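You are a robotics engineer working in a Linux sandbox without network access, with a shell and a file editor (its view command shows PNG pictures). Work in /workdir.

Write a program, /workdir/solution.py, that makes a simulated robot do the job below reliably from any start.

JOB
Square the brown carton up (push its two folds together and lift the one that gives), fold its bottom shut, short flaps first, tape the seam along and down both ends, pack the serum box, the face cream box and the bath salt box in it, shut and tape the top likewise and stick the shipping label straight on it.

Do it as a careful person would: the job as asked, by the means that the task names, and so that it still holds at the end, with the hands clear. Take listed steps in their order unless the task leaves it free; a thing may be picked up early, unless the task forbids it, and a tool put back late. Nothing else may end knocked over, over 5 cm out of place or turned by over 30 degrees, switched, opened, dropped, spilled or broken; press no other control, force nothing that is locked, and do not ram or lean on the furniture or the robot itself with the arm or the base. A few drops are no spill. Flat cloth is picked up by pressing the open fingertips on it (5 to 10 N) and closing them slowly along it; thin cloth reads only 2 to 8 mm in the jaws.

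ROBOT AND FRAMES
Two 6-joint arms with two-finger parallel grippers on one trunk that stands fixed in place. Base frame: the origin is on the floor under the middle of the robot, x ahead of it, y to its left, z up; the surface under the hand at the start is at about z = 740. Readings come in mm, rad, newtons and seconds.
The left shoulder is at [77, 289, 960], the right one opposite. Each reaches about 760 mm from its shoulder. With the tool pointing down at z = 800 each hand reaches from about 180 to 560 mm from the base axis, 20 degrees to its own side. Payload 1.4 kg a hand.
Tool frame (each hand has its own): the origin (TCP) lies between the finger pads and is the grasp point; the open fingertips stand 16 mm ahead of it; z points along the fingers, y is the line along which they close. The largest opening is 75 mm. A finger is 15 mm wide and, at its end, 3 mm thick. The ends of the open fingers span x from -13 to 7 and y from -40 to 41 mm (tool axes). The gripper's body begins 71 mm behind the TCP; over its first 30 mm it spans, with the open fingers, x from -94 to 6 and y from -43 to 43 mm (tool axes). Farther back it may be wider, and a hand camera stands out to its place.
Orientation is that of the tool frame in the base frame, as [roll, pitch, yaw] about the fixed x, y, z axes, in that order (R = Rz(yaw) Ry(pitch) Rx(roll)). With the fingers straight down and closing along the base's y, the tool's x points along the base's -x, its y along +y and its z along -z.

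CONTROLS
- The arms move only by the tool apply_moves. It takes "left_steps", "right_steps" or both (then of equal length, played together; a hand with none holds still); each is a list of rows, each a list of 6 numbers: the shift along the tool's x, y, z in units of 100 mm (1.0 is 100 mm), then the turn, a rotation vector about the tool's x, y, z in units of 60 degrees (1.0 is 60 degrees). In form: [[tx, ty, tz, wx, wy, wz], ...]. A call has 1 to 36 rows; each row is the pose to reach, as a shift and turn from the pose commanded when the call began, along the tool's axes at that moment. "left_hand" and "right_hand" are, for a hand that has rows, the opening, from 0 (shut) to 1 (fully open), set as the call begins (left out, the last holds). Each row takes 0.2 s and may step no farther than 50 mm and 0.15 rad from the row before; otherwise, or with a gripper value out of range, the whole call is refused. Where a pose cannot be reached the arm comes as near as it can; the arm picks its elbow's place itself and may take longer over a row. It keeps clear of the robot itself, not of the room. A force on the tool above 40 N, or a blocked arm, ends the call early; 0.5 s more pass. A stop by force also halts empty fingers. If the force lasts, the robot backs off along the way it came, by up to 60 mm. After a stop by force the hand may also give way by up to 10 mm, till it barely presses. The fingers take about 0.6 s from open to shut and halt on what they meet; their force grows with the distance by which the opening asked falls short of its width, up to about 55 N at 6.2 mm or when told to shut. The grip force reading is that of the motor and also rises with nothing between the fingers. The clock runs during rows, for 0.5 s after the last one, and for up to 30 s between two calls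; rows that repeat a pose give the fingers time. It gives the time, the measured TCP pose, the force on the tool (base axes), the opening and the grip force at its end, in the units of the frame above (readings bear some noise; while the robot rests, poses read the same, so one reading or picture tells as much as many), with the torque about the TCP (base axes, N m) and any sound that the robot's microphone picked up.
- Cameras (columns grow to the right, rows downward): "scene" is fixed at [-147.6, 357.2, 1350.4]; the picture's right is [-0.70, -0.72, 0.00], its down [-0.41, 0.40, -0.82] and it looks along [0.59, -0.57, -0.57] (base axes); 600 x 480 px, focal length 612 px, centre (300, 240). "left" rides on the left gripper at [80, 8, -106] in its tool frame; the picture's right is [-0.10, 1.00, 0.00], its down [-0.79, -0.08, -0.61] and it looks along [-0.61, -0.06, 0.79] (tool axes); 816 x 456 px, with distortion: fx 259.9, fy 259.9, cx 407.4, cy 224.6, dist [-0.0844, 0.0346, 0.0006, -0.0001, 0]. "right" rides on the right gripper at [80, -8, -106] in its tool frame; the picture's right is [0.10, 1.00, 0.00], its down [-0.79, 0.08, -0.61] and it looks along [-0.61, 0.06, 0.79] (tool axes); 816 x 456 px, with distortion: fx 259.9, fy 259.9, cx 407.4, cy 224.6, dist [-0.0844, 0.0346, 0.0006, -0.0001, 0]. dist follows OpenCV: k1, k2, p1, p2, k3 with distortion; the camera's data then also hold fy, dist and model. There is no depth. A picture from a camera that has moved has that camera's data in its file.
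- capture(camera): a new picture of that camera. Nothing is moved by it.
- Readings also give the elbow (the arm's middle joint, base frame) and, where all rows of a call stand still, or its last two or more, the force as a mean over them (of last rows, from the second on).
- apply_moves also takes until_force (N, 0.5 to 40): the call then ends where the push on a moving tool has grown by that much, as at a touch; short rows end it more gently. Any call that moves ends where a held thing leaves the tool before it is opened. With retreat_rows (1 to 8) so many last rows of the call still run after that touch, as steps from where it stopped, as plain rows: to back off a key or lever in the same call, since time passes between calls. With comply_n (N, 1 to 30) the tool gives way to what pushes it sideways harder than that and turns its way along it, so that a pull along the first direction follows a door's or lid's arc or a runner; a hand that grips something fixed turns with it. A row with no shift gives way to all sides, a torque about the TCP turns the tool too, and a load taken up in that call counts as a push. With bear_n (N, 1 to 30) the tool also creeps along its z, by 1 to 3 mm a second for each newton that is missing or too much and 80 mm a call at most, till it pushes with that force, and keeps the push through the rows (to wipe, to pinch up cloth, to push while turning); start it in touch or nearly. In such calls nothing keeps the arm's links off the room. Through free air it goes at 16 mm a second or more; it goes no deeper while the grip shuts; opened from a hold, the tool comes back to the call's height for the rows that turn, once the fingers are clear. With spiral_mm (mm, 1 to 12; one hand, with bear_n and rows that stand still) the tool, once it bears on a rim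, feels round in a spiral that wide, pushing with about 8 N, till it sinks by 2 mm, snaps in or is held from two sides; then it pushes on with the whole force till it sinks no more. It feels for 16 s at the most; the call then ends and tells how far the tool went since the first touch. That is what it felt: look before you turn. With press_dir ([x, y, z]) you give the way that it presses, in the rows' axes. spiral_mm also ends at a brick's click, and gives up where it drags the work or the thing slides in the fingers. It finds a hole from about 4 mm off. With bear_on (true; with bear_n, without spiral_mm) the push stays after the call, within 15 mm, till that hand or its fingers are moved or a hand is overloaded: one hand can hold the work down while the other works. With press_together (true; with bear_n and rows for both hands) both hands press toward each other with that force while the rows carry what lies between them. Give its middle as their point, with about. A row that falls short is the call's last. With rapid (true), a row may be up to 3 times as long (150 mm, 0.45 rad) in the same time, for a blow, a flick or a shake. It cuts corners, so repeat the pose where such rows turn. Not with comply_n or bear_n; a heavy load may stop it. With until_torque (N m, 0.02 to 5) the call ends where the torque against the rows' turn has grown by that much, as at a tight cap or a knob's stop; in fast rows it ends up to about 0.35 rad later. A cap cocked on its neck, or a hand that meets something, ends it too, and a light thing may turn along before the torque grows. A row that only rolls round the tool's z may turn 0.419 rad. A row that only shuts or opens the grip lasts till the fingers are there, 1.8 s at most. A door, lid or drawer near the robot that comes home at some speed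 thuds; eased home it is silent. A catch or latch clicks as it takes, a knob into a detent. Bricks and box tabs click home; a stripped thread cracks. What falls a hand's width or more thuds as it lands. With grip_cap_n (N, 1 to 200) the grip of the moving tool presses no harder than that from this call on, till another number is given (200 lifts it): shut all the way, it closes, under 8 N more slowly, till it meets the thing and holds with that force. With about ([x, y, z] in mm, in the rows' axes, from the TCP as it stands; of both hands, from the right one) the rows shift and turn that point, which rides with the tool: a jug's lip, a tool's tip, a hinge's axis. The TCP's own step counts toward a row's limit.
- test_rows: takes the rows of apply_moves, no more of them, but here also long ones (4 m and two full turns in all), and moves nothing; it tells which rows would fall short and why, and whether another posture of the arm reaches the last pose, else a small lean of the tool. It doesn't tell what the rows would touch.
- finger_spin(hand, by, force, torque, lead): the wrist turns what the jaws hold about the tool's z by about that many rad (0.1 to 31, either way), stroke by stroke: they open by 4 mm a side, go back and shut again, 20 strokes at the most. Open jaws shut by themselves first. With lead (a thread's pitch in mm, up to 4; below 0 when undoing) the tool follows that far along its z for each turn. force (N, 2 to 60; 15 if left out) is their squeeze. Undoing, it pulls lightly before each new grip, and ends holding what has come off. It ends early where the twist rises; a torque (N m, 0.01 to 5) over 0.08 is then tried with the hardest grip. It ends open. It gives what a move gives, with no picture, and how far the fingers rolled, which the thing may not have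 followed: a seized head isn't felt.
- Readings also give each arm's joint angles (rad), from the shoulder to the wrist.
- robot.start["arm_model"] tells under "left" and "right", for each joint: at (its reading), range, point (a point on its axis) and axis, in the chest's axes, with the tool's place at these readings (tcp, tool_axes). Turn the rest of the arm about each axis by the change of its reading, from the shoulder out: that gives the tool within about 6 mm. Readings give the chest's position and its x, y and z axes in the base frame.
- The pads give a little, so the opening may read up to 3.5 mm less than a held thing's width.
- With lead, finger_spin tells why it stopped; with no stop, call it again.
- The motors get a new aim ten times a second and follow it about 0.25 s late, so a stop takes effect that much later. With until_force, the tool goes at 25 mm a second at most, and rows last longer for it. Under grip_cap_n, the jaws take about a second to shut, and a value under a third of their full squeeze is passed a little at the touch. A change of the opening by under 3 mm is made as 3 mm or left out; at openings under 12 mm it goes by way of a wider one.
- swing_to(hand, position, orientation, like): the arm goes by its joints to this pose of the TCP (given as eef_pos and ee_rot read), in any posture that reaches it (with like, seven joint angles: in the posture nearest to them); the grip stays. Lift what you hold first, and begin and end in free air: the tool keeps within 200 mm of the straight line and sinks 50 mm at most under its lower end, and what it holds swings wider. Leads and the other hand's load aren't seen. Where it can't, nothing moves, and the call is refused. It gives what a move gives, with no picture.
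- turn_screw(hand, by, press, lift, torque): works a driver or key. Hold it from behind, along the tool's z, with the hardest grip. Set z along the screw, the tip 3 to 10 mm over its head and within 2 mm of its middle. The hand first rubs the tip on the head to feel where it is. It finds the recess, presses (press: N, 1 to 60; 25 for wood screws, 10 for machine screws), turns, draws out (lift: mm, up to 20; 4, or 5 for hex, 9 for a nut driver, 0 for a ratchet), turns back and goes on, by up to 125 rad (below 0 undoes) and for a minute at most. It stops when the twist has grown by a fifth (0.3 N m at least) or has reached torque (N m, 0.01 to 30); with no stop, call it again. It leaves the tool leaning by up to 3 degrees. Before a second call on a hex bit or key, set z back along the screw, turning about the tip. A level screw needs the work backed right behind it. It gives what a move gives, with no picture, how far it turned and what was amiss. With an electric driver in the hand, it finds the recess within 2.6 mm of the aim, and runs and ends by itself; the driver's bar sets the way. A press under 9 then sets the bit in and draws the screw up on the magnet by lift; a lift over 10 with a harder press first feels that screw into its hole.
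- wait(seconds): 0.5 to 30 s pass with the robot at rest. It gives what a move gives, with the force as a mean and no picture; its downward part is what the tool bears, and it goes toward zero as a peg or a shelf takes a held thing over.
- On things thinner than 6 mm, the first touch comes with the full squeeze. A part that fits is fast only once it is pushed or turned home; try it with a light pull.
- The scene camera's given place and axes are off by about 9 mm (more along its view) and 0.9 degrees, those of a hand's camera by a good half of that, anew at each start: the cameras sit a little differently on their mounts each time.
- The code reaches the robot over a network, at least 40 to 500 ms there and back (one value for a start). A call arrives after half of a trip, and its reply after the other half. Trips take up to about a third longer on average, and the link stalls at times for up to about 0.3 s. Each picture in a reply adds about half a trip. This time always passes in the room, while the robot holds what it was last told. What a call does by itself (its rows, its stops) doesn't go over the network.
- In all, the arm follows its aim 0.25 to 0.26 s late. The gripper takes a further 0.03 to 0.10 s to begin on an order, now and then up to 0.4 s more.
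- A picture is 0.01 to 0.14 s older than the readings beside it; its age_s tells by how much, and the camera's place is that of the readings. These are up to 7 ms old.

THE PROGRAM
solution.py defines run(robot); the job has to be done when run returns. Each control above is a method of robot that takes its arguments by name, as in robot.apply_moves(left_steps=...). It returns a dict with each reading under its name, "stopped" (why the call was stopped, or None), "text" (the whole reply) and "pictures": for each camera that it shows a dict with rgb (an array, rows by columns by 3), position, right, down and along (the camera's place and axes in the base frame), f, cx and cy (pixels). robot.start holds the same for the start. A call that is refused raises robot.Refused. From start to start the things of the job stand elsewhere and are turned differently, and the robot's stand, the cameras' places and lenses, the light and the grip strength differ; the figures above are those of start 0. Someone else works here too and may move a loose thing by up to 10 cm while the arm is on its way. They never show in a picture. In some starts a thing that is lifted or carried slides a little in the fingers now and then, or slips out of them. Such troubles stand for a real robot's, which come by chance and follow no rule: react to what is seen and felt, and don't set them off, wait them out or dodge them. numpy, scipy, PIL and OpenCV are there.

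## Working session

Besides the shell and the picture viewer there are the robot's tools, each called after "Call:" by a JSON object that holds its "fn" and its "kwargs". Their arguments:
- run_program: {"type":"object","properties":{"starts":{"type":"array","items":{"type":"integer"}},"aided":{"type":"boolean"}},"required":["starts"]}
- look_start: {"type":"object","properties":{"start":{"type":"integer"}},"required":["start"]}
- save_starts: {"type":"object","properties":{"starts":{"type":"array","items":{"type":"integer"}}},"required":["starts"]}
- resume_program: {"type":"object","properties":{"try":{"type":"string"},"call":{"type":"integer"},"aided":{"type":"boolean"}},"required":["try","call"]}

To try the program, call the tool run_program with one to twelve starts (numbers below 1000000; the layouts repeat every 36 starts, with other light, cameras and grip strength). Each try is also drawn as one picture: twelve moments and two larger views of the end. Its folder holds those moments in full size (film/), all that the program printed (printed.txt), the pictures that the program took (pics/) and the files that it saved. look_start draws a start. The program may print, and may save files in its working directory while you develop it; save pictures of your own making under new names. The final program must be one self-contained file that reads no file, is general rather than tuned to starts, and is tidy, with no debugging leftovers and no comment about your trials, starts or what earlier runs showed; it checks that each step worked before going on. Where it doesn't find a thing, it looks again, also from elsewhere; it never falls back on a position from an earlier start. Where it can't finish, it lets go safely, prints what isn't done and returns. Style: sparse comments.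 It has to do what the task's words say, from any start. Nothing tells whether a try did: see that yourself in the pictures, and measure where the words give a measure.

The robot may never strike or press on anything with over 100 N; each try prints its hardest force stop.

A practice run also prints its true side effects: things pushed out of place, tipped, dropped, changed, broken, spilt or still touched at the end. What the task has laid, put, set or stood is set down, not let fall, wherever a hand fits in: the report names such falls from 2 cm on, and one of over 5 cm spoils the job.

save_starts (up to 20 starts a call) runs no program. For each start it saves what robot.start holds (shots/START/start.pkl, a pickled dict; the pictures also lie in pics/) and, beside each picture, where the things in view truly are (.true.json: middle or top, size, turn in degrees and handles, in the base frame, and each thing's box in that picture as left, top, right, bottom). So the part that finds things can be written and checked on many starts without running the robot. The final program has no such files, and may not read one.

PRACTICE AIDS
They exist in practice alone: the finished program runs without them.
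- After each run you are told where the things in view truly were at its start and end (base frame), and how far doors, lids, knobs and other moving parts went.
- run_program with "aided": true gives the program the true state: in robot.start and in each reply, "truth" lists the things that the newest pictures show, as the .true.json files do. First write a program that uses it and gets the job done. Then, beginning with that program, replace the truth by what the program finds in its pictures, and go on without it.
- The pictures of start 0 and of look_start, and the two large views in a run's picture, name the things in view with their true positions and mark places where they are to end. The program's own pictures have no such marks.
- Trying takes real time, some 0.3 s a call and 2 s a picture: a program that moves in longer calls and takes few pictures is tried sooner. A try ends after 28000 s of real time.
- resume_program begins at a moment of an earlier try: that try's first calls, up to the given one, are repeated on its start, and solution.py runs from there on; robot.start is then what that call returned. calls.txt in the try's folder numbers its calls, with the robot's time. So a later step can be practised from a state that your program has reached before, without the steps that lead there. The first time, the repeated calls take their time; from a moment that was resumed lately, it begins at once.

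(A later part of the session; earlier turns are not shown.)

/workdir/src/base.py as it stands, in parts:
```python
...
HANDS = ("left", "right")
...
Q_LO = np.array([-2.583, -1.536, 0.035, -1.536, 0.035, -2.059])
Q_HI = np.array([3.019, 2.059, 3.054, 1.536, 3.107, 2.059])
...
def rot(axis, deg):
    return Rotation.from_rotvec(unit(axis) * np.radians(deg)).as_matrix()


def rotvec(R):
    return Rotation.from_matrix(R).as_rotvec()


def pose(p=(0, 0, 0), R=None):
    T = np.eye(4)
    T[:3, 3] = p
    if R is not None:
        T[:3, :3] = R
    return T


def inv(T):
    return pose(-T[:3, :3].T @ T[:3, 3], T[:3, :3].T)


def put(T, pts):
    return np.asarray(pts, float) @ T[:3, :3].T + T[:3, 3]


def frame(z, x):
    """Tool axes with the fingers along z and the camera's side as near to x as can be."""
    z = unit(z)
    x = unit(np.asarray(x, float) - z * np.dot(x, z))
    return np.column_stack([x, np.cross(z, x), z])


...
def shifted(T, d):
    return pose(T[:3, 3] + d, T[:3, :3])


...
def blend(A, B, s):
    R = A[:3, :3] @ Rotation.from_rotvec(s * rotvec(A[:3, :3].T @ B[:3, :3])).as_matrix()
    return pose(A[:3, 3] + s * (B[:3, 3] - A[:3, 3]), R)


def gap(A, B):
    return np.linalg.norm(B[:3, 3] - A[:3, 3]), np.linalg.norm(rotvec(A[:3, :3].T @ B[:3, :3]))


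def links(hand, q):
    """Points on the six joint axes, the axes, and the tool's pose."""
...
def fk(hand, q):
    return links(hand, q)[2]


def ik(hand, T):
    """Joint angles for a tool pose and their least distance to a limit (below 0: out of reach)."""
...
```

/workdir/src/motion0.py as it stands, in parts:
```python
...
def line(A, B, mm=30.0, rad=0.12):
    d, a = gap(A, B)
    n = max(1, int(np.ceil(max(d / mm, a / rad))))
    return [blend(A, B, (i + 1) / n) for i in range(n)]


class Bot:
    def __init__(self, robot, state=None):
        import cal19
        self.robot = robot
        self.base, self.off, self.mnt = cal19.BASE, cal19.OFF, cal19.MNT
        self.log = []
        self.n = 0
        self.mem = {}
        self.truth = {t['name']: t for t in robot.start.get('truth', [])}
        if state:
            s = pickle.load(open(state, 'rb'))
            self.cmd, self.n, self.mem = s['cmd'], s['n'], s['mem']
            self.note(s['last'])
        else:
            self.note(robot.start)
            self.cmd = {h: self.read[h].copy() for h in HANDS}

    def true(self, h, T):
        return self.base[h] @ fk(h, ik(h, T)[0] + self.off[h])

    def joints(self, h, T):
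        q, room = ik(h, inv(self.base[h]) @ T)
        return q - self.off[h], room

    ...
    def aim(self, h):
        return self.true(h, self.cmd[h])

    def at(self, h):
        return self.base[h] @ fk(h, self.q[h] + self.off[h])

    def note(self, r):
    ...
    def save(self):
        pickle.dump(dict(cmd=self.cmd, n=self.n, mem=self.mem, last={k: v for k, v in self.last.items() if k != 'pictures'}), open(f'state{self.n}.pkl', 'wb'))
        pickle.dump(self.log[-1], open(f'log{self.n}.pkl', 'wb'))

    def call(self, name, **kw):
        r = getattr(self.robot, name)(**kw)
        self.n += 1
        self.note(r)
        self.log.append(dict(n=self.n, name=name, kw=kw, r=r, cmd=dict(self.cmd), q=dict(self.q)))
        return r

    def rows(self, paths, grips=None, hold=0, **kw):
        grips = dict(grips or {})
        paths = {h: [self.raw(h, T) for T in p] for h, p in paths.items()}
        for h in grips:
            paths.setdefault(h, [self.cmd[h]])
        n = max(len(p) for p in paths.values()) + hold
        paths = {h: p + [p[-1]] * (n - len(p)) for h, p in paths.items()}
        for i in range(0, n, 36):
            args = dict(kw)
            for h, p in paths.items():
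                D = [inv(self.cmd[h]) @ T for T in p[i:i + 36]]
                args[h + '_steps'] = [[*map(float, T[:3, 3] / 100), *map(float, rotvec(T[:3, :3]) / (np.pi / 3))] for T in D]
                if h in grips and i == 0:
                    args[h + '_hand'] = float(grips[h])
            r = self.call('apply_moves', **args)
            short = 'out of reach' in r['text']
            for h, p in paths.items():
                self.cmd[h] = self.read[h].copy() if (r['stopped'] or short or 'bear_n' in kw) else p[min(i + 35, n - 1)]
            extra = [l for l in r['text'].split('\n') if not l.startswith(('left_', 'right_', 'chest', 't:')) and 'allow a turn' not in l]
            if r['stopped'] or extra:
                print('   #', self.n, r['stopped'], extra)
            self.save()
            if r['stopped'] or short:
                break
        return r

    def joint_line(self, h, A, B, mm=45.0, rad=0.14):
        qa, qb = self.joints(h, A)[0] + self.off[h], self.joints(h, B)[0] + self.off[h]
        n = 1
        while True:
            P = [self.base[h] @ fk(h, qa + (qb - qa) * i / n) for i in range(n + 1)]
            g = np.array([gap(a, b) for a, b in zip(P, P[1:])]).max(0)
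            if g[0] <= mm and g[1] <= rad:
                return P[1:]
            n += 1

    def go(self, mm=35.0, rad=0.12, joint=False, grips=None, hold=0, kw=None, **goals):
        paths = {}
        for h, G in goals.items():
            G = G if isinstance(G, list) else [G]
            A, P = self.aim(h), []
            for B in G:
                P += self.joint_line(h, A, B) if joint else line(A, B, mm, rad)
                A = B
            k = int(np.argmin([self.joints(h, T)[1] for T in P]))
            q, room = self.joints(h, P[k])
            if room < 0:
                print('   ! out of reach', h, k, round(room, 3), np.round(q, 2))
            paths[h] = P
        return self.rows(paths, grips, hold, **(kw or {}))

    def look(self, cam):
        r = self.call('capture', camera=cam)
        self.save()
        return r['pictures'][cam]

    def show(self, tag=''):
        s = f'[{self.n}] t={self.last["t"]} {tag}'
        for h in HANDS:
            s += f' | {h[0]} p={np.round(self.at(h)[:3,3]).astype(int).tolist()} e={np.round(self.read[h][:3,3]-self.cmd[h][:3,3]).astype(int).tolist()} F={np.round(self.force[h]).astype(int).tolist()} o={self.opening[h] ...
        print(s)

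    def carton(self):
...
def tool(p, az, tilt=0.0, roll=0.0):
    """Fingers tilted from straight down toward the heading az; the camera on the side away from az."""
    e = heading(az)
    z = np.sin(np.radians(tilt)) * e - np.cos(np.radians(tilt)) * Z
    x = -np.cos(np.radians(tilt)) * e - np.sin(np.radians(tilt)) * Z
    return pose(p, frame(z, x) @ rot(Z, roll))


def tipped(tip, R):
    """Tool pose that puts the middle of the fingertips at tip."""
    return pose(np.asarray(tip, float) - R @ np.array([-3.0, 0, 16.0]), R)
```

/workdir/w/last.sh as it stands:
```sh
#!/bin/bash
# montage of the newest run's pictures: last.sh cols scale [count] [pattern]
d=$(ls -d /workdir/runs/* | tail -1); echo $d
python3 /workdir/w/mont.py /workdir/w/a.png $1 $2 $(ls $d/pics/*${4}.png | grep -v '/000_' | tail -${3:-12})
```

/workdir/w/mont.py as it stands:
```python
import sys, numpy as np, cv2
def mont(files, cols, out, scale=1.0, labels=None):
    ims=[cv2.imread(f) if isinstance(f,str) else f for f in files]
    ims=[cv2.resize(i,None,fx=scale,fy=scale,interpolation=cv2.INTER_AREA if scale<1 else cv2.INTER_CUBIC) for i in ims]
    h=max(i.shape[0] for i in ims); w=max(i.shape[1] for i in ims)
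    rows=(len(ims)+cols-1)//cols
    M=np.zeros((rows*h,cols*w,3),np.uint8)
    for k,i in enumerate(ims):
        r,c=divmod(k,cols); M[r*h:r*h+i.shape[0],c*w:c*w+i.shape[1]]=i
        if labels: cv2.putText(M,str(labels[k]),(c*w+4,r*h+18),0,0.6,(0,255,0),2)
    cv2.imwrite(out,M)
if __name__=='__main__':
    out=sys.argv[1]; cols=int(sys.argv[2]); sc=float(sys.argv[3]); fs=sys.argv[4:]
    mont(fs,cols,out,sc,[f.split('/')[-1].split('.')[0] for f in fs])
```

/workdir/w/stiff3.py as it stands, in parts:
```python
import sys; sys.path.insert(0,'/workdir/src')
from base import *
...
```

```bash
cd /workdir
python3 - <<'E'
s=open('/workdir/src/motion0.py').read()
a=s.index("    def rows(self"); b=s.index("    def joint_line")
s=s[:a]+'''    def raw_rows(self, h, steps):
        out, A = [], self.cmd[h]
        for T, W in steps:
            q = self.joints(h, T)[0]
            self.play[h] = np.clip(self.play[h] + 1.5 * (q - self.qgoal[h]), -FRICTION, FRICTION)
            self.qgoal[h] = q
            P, ax, _ = links(h, q)
            tau = np.cross(ax, (T[:3, 3] - P) / 1000) @ W[:3] + ax @ W[3:]
            out.append(fk(h, np.clip(q + self.play[h] + self.trim[h] + tau / STIFF, Q_LO + .01, Q_HI - .01)))
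        return out

    def rows(self, paths, grips=None, hold=0, **kw):
        grips = dict(grips or {})
        for h in grips:
            paths.setdefault(h, [(self.goal[h], self.load[h])])
        for h, p in paths.items():
            self.goal[h], self.load[h] = p[-1]
        n = max(len(p) for p in paths.values()) + hold
        raw = {h: [self.cmd[h]] + self.raw_rows(h, p + [p[-1]] * (n - len(p))) for h, p in paths.items()}
        paths = {h: [] for h in raw}
        for i in range(n):
            k = max(len(line(p[i], p[i + 1], 49.0, 0.148)) for p in raw.values())
            for h, p in raw.items():
                paths[h] += [blend(p[i], p[i + 1], (j + 1) / k) for j in range(k)]
        n = max(len(p) for p in paths.values())
        for i in range(0, n, 36):
            args = dict(kw)
            for h, p in paths.items():
                D = [inv(self.cmd[h]) @ T for T in p[i:i + 36]]
                args[h + '_steps'] = [[*map(float, T[:3, 3] / 100), *map(float, rotvec(T[:3, :3]) / (np.pi / 3))] for T in D]
                if h in grips and i == 0:
                    args[h + '_hand'] = float(grips[h])
            r = self.call('apply_moves', **args)
            short = 'out of reach' in r['text']
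            for h, p in paths.items():
                self.cmd[h] = p[min(i + 35, n - 1)]
                if r['stopped'] or short or 'bear_n' in kw:
                    self.cmd[h], self.goal[h], self.load[h] = self.read[h].copy(), self.at(h), np.zeros(6)
            extra = [l for l in r['text'].split('\\n') if not l.startswith(('left_', 'right_', 'chest', 't:')) and 'allow a turn' not in l]
            if r['stopped'] or extra:
                print('   #', self.n, r['stopped'], extra)
            self.save()
            if r['stopped'] or short:
                break
        return r

'''+s[b:]
a=s.index("    def go(self"); b=s.index("    def look")
s=s[:a]+'''    def go(self, mm=35.0, rad=0.12, joint=False, grips=None, hold=0, n=1, kw=None, **goals):
        """goals: pose, (pose, force or wrench) or a list of these."""
        paths = {}
        for h, G in goals.items():
            G = G if isinstance(G, list) else [G]
            A, W0, P = self.goal[h], self.load[h], []
            for B in G:
                B, W = B if isinstance(B, tuple) else (B, np.zeros(6))
                W = np.r_[W, np.zeros(6 - len(W))]
                L = self.joint_line(h, A, B) if joint else line(A, B, mm, rad)
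                if len(L) < n:
                    L = [blend(A, B, (i + 1) / n) for i in range(n)]
                P += [(T, W0 + (W - W0) * (i + 1) / len(L)) for i, T in enumerate(L)]
                A, W0 = B, W
            k = int(np.argmin([self.joints(h, T)[1] for T, _ in P]))
            q, room = self.joints(h, P[k][0])
            if room < 0:
                print('   ! out of reach', h, k, round(room, 3), np.round(q, 2))
            paths[h] = P
        return self.rows(paths, grips, hold, **(kw or {}))

    def wrench(self, h):
        """Force the hand exerts, by the joints' lag."""
        P, ax, T = links(h, self.q[h])
        tau = (ik(h, self.cmd[h])[0] - self.q[h] - self.play[h])
        Jv = np.cross(ax, (T[:3, 3] - P) / 1000)
        return np.linalg.lstsq(Jv / STIFF[:, None], tau, rcond=None)[0]

'''+s[b:]
s=s.replace("class Bot:","STIFF = np.array([80.0, 80, 80, 10, 10, 10])\nFRICTION = np.array([.005, .012, .011, .010, .008, .007])\nKEEP = ('cmd', 'n', 'mem', 'goal', 'load', 'play', 'qgoal', 'trim')\n\n\nclass Bot:")
s=s.replace("""            self.cmd, self.n, self.mem = s['cmd'], s['n'], s['mem']
            self.note(s['last'])
        else:
            self.note(robot.start)
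            self.cmd = {h: self.read[h].copy() for h in HANDS}
""","""            self.note(s['last'])
            self.cmd = s['cmd']
        else:
            s = {}
            self.note(robot.start)
            self.cmd = {h: self.read[h].copy() for h in HANDS}
        self.goal = {h: self.true(h, self.cmd[h]) for h in HANDS}
        self.qgoal = dict(self.q)
        self.load, self.play, self.trim = ({h: np.zeros(6) for h in HANDS} for _ in range(3))
        self.__dict__.update({k: s[k] for k in KEEP if k in s})
""")
s=s.replace("dict(cmd=self.cmd, n=self.n, mem=self.mem, last=","dict({k: getattr(self, k) for k in KEEP}, last=")
s=s.replace("        return self.true(h, self.cmd[h])\n\n    def at","        return self.goal[h]\n\n    def at")
s=s.replace("e={np.round(self.read[h][:3,3]-self.cmd[h][:3,3]).astype(int).tolist()} F={np.round(self.force[h]).astype(int).tolist()}","e={np.round(self.at(h)[:3,3]-self.goal[h][:3,3]).astype(int).tolist()}/{np.degrees(gap(self.at(h),self.goal[h])[1]):.0f} F={np.round(self.force[h]).astype(int).tolist()} W={np.round(self.wrench(h)).astype(int).tolist()}")
s=s.replace("        print(s)\n","        print(s.replace(', ', ','))\n")
open('/workdir/src/motion0.py','w').write(s)
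E
cat > solution.py <<'E'
import sys; sys.path.insert(0,'/workdir/src')
from motion0 import *
def run(robot):
    b=Bot(robot,'/workdir/runs/007_start19/state10.pkl')
    G=pose([435,-466,740],rot(Z,4))
    g=G@tool([-55,-17,22],0,25)
    b.go(right=shifted(g,[0,0,70]),joint=True,grips={'right':.6}); b.show()
    b.go(right=g,mm=20,hold=1); b.show('at')
    b.go(grips={'right':0},hold=2); b.show('shut')
    b.go(right=shifted(g,[0,0,60]),mm=20,hold=2); b.show('up'); print(b.last['right_wrist_torque'],ik('right',b.cmd['right'])[0]-b.q['right']-b.play['right'])
    b.look('right'); b.look('scene'); b.carton()
    b.go(right=[shifted(g,[0,-110,60]),shifted(g,[0,-110,0])],mm=25,hold=1); b.show('down')
    b.go(grips={'right':.6}); 
    b.go(right=shifted(g,[0,-110,90]))
    F=pose([380,-130,740],rot(Z,-75)); u=F[:3,0]; v=F[:3,1]
    RL=frame(-Z*np.cos(.55)+u*np.sin(.55),-v); RR=frame(-Z*np.cos(.55)-u*np.sin(.55),-v)
    L=lambda a,z:tipped(put(F,[a,0,z]),RL)
    R=lambda a,z:tipped(put(F,[a,0,z]),RR)
    b.go(left=L(-128,60),right=R(278,60),joint=True,grips={'right':0}); b.show()
    b.go(left=(L(-125,1),-Z),right=(R(275,1),-Z),mm=20,hold=1); b.show('down')
    b.go(left=(L(-112,1),3*u-Z),right=(R(262,1),-3*u-Z),n=3); b.show('touch')
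    for f in(10,15,20,25,30):
        b.go(left=(L(-112,1),f*u-2*Z),right=(R(262,1),-f*u-Z),n=3); b.show(f)
        if np.linalg.norm(b.at('left')[:3,3]-b.at('right')[:3,3])<370: break
    b.look('scene'); b.carton()
E
```

```text
(no output)
```

Call:
{"fn": "resume_program", "kwargs": {"try": "007_start19", "call": 10, "aided": true}}

```text
start 19: the program ran to its end; ended at 43 s after 18 calls; force stops 0; side effects: carton left is still touched; carton right is still touched; picture: runs/009_start19/film.png
truly, at the start (base frame, mm): brown carton middle [385.0, -148.0, 742.0], turned -75.0 degrees; serum box middle [257.0, 189.0, 759.0], turned 96.0 degrees; brown carton inside top [342.0, -159.0, 818.0], turned -75.0 degrees; face cream box middle [382.0, 232.0, 760.0], turned -85.0 degrees; bath salt box middle [360.0, 64.0, 756.0], turned 33.0 degrees; shipping label middle [539.0, 130.0, 815.0], turned -88.0 degrees; brown carton left bottom flap middle [294.0, -136.0, 748.0], turned to 0.0 degrees (shut 90.0, open 0.0); brown carton front bottom flap middle [299.0, -171.0, 742.0], turned to 0.0 degrees (shut 90.0, open 0.0); brown carton left wall middle [375.0, -114.0, 748.0], turned to 2.0 degrees (shut 90.0, open 0.0); brown carton left top flap middle [457.0, -91.0, 748.0], turned to 0.0 degrees (shut 90.0, open 0.0); brown carton back bottom flap middle [339.0, -316.0, 751.0], turned to 0.0 degrees (shut 90.0, open 0.0); brown carton front top flap middle [470.0, -124.0, 742.0], turned to 0.0 degrees (shut 90.0, open 0.0); brown carton back wall middle [424.0, -292.0, 751.0], turned to 178.0 degrees (shut 90.0, open 0.0); brown carton right bottom flap middle [352.0, -348.0, 744.0], turned to -0.0 degrees (shut 90.0, open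 0.0); brown carton back top flap middle [510.0, -269.0, 751.0], turned to 0.0 degrees (shut 90.0, open 0.0); red tape gun middle [435.0, -466.0, 769.0], turned 4.0 degrees
truly, at the end (base frame, mm): brown carton middle [381.0, -132.0, 742.0], turned -75.0 degrees; serum box middle [257.0, 189.0, 759.0], turned 96.0 degrees; brown carton inside top [338.0, -143.0, 819.0], turned -75.0 degrees; face cream box middle [382.0, 232.0, 760.0], turned -85.0 degrees; bath salt box middle [361.0, 64.0, 756.0], turned 33.0 degrees; shipping label middle [539.0, 130.0, 815.0], turned -88.0 degrees; brown carton right wall middle [428.0, -311.0, 744.0], turned to 2.0 degrees (shut 90.0, open 0.0); brown carton left wall middle [372.0, -98.0, 748.0], turned to 2.0 degrees (shut 90.0, open 0.0); brown carton back wall middle [419.0, -277.0, 751.0], turned to 178.0 degrees (shut 90.0, open 0.0); brown carton left bottom flap middle [290.0, -119.0, 748.0], turned to 0.0 degrees (shut 90.0, open 0.0); brown carton right bottom flap middle [346.0, -332.0, 744.0], turned to -0.0 degrees (shut 90.0, open 0.0); brown carton left top flap middle [455.0, -76.0, 748.0], turned to 0.0 degrees (shut 90.0, open 0.0); brown carton back bottom flap middle [334.0, -299.0, 751.0], turned to 0.0 degrees (shut 90.0, open 0.0); brown carton front bottom flap middle [295.0, -154.0, 742.0], turned to 0.0 degrees (shut 90.0, open 0.0); brown carton back top flap middle [505.0, -254.0, 751.0], turned to 0.0 degrees (shut 90.0, open 0.0); brown carton front top flap middle [467.0, -109.0, 742.0], turned to 0.0 degrees (shut 90.0, open 0.0)
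truly, parts that move: brown carton left bottom flap turns from 90 (shut) to 0 (open) degrees: 0 at the start, 0 to 0 on the way, 0 at the end; brown carton front bottom flap turns from 90 (shut) to 0 (open) degrees: 0 at the start, 0 to 0 on the way, 0 at the end; brown carton left wall turns from 90 (shut) to 0 (open) degrees: 2 at the start, 2 to 2 on the way, 2 at the end; brown carton left top flap turns from 90 (shut) to 0 (open) degrees: 0 at the start, 0 to 0 on the way, 0 at the end; brown carton back bottom flap turns from 90 (shut) to 0 (open) degrees: 0 at the start, 0 to 0 on the way, 0 at the end; brown carton front top flap turns from 90 (shut) to 0 (open) degrees: 0 at the start, 0 to 0 on the way, 0 at the end; brown carton back wall turns from 90 (shut) to 0 (open) degrees: 178 at the start, 178 to 178 on the way, 178 at the end; brown carton right bottom flap turns from 90 (shut) to 0 (open) degrees: -0 at the start, -0 to -0 on the way, -0 at the end
[11] t=17.6  | l p=[332,150,904] e=[2,0,4]/1 F=[0,0,1] W=[0,0,-2] o=0.0 | r p=[381,-486,830] e=[0,1,-2]/0 F=[3,-1,1] W=[0,0,1] o=44.4
[12] t=19.4 at | l p=[332,149,904] e=[2,-1,4]/1 F=[1,0,0] W=[0,0,-2] o=0.0 | r p=[381,-487,762] e=[-1,0,0]/0 F=[1,0,3] W=[0,0,0] o=44.4
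[13] t=21.1 shut | l p=[332,149,904] e=[2,-1,4]/1 F=[0,1,1] W=[0,0,-2] o=0.0 | r p=[380,-486,762] e=[-1,1,0]/0 F=[1,0,3] W=[0,0,0] o=21.7
[14] t=22.9 up | l p=[332,149,904] e=[2,-1,4]/1 F=[0,1,1] W=[0,0,-2] o=0.0 | r p=[366,-480,812] e=[-15,7,-10]/4 F=[0,1,-7] W=[1,0,3] o=21.7
[-0.12, 0.21, -0.05] [ 0.00304713 -0.01089306 -0.01788998 -0.03332706 -0.01034929  0.00367112]
     carton [380.0, -130.0, 742.0] yaw -75.0 tilt 0 bbf=0 btf=0 bw=178 lbf=0 ltf=0 lw=2 rbf=-0 rw=2 gun [420.0, -459.0, 816.0] yaw 4.0 tilt 4 
[17] t=26.5 down | l p=[332,149,904] e=[2,-1,4]/1 F=[1,0,0] W=[0,0,-2] o=0.0 | r p=[378,-599,761] e=[-3,-2,-1]/0 F=[1,0,1] W=[0,0,0] o=21.7
[20] t=31.6  | l p=[341,1,813] e=[-1,1,-1]/0 F=[2,0,2] W=[0,0,0] o=0.0 | r p=[451,-409,816] e=[0,-2,2]/0 F=[-8,3,1] W=[0,0,-1] o=0.0
[21] t=33.2 down | l p=[339,-3,758] e=[-3,-1,3]/0 F=[0,1,4] W=[0,-1,-2] o=0.0 | r p=[447,-407,754] e=[-3,-2,-1]/0 F=[0,-2,5] W=[0,0,-1] o=0.0
[22] t=34.7 touch | l p=[348,-18,760] e=[2,-4,5]/1 F=[-4,5,1] W=[1,-3,-2] o=0.0 | r p=[444,-390,754] e=[-3,2,0]/1 F=[4,-5,1] W=[0,2,-1] o=0.0
[23] t=36.1 10 | l p=[348,-20,760] e=[2,-6,6]/1 F=[-8,13,6] W=[3,-10,-3] o=0.0 | r p=[445,-387,755] e=[-2,5,1]/1 F=[8,-12,-1] W=[-3,8,-1] o=0.0
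[24] t=37.6 15 | l p=[348,-21,760] e=[2,-6,6]/1 F=[-7,16,4] W=[4,-14,-2] o=0.0 | r p=[445,-385,755] e=[-2,7,0]/1 F=[3,-13,-1] W=[-4,13,0] o=0.0
[25] t=39.0 20 | l p=[349,-23,762] e=[3,-8,8]/2 F=[-7,20,3] W=[5,-19,-2] o=0.0 | r p=[446,-383,756] e=[-1,9,2]/2 F=[0,-16,0] W=[-5,17,-1] o=0.0
[26] t=40.7 25 | l p=[349,-24,763] e=[3,-9,8]/2 F=[-5,22,5] W=[6,-24,-2] o=0.0 | r p=[445,-382,755] e=[-2,9,1]/2 F=[6,-21,1] W=[-7,22,0] o=0.0
[27] t=42.1 30 | l p=[350,-25,764] e=[4,-11,9]/2 F=[-11,28,5] W=[7,-28,-2] o=0.0 | r p=[444,-379,755] e=[-3,12,0]/2 F=[4,-26,1] W=[-7,26,-1] o=0.0
     carton [381.0, -132.0, 742.0] yaw -75.0 tilt 0 bbf=0 btf=0 bw=178 fbf=0 ftf=0 lbf=0 ltf=0 lw=2 rbf=-0 rw=2
```

```bash
cd /workdir; w/last.sh 3 0.8 3
```

```text
/workdir/runs/009_start19
```

View /workdir/w/a.png

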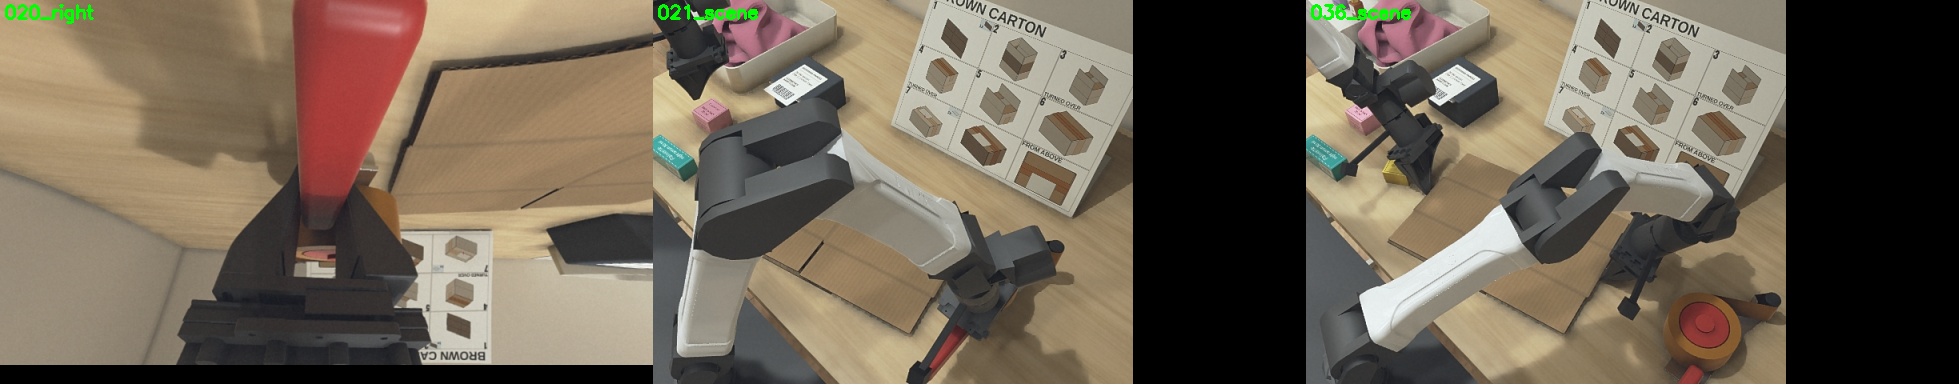

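```bash
cd /workdir; ls; ls src w runs; cat solution.py
```

```text
pics
runs
shots
solution.py
src
start0
w
runs:
003_start3
004_start31
005_start31
006_start19
007_start19
008_start19
009_start19

src:
__pycache__
base.py
cam0.py
motion0.py

w:
__pycache__
a.png
b.png
ba.pkl
ba.py
c.png
cal19.py
crop.py
edgefit0.py
edges0.py
exp_cal.py
fit.pkl
fit_left.pkl
fit_right.pkl
fiterr.py
fiterr2.py
fiterr3.py
kin0.py
last.sh
mask_left.png
mask_right.png
mont.py
mount.py
sfm.pkl
sfm.py
stiff.py
stiff2.py
stiff3.py
t_kin.py
tab.py
tab2.py
truecams.pkl
import sys; sys.path.insert(0,'/workdir/src')
from motion0 import *
def run(robot):
    b=Bot(robot,'/workdir/runs/007_start19/state10.pkl')
    G=pose([435,-466,740],rot(Z,4))
    g=G@tool([-55,-17,22],0,25)
    b.go(right=shifted(g,[0,0,70]),joint=True,grips={'right':.6}); b.show()
    b.go(right=g,mm=20,hold=1); b.show('at')
    b.go(grips={'right':0},hold=2); b.show('shut')
    b.go(right=shifted(g,[0,0,60]),mm=20,hold=2); b.show('up'); print(b.last['right_wrist_torque'],ik('right',b.cmd['right'])[0]-b.q['right']-b.play['right'])
    b.look('right'); b.look('scene'); b.carton()
    b.go(right=[shifted(g,[0,-110,60]),shifted(g,[0,-110,0])],mm=25,hold=1); b.show('down')
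    b.go(grips={'right':.6}); 
    b.go(right=shifted(g,[0,-110,90]))
    F=pose([380,-130,740],rot(Z,-75)); u=F[:3,0]; v=F[:3,1]
    RL=frame(-Z*np.cos(.55)+u*np.sin(.55),-v); RR=frame(-Z*np.cos(.55)-u*np.sin(.55),-v)
    L=lambda a,z:tipped(put(F,[a,0,z]),RL)
    R=lambda a,z:tipped(put(F,[a,0,z]),RR)
    b.go(left=L(-128,60),right=R(278,60),joint=True,grips={'right':0}); b.show()
    b.go(left=(L(-125,1),-Z),right=(R(275,1),-Z),mm=20,hold=1); b.show('down')
    b.go(left=(L(-112,1),3*u-Z),right=(R(262,1),-3*u-Z),n=3); b.show('touch')
    for f in(10,15,20,25,30):
        b.go(left=(L(-112,1),f*u-2*Z),right=(R(262,1),-f*u-Z),n=3); b.show(f)
        if np.linalg.norm(b.at('left')[:3,3]-b.at('right')[:3,3])<370: break
    b.look('scene'); b.carton()
```

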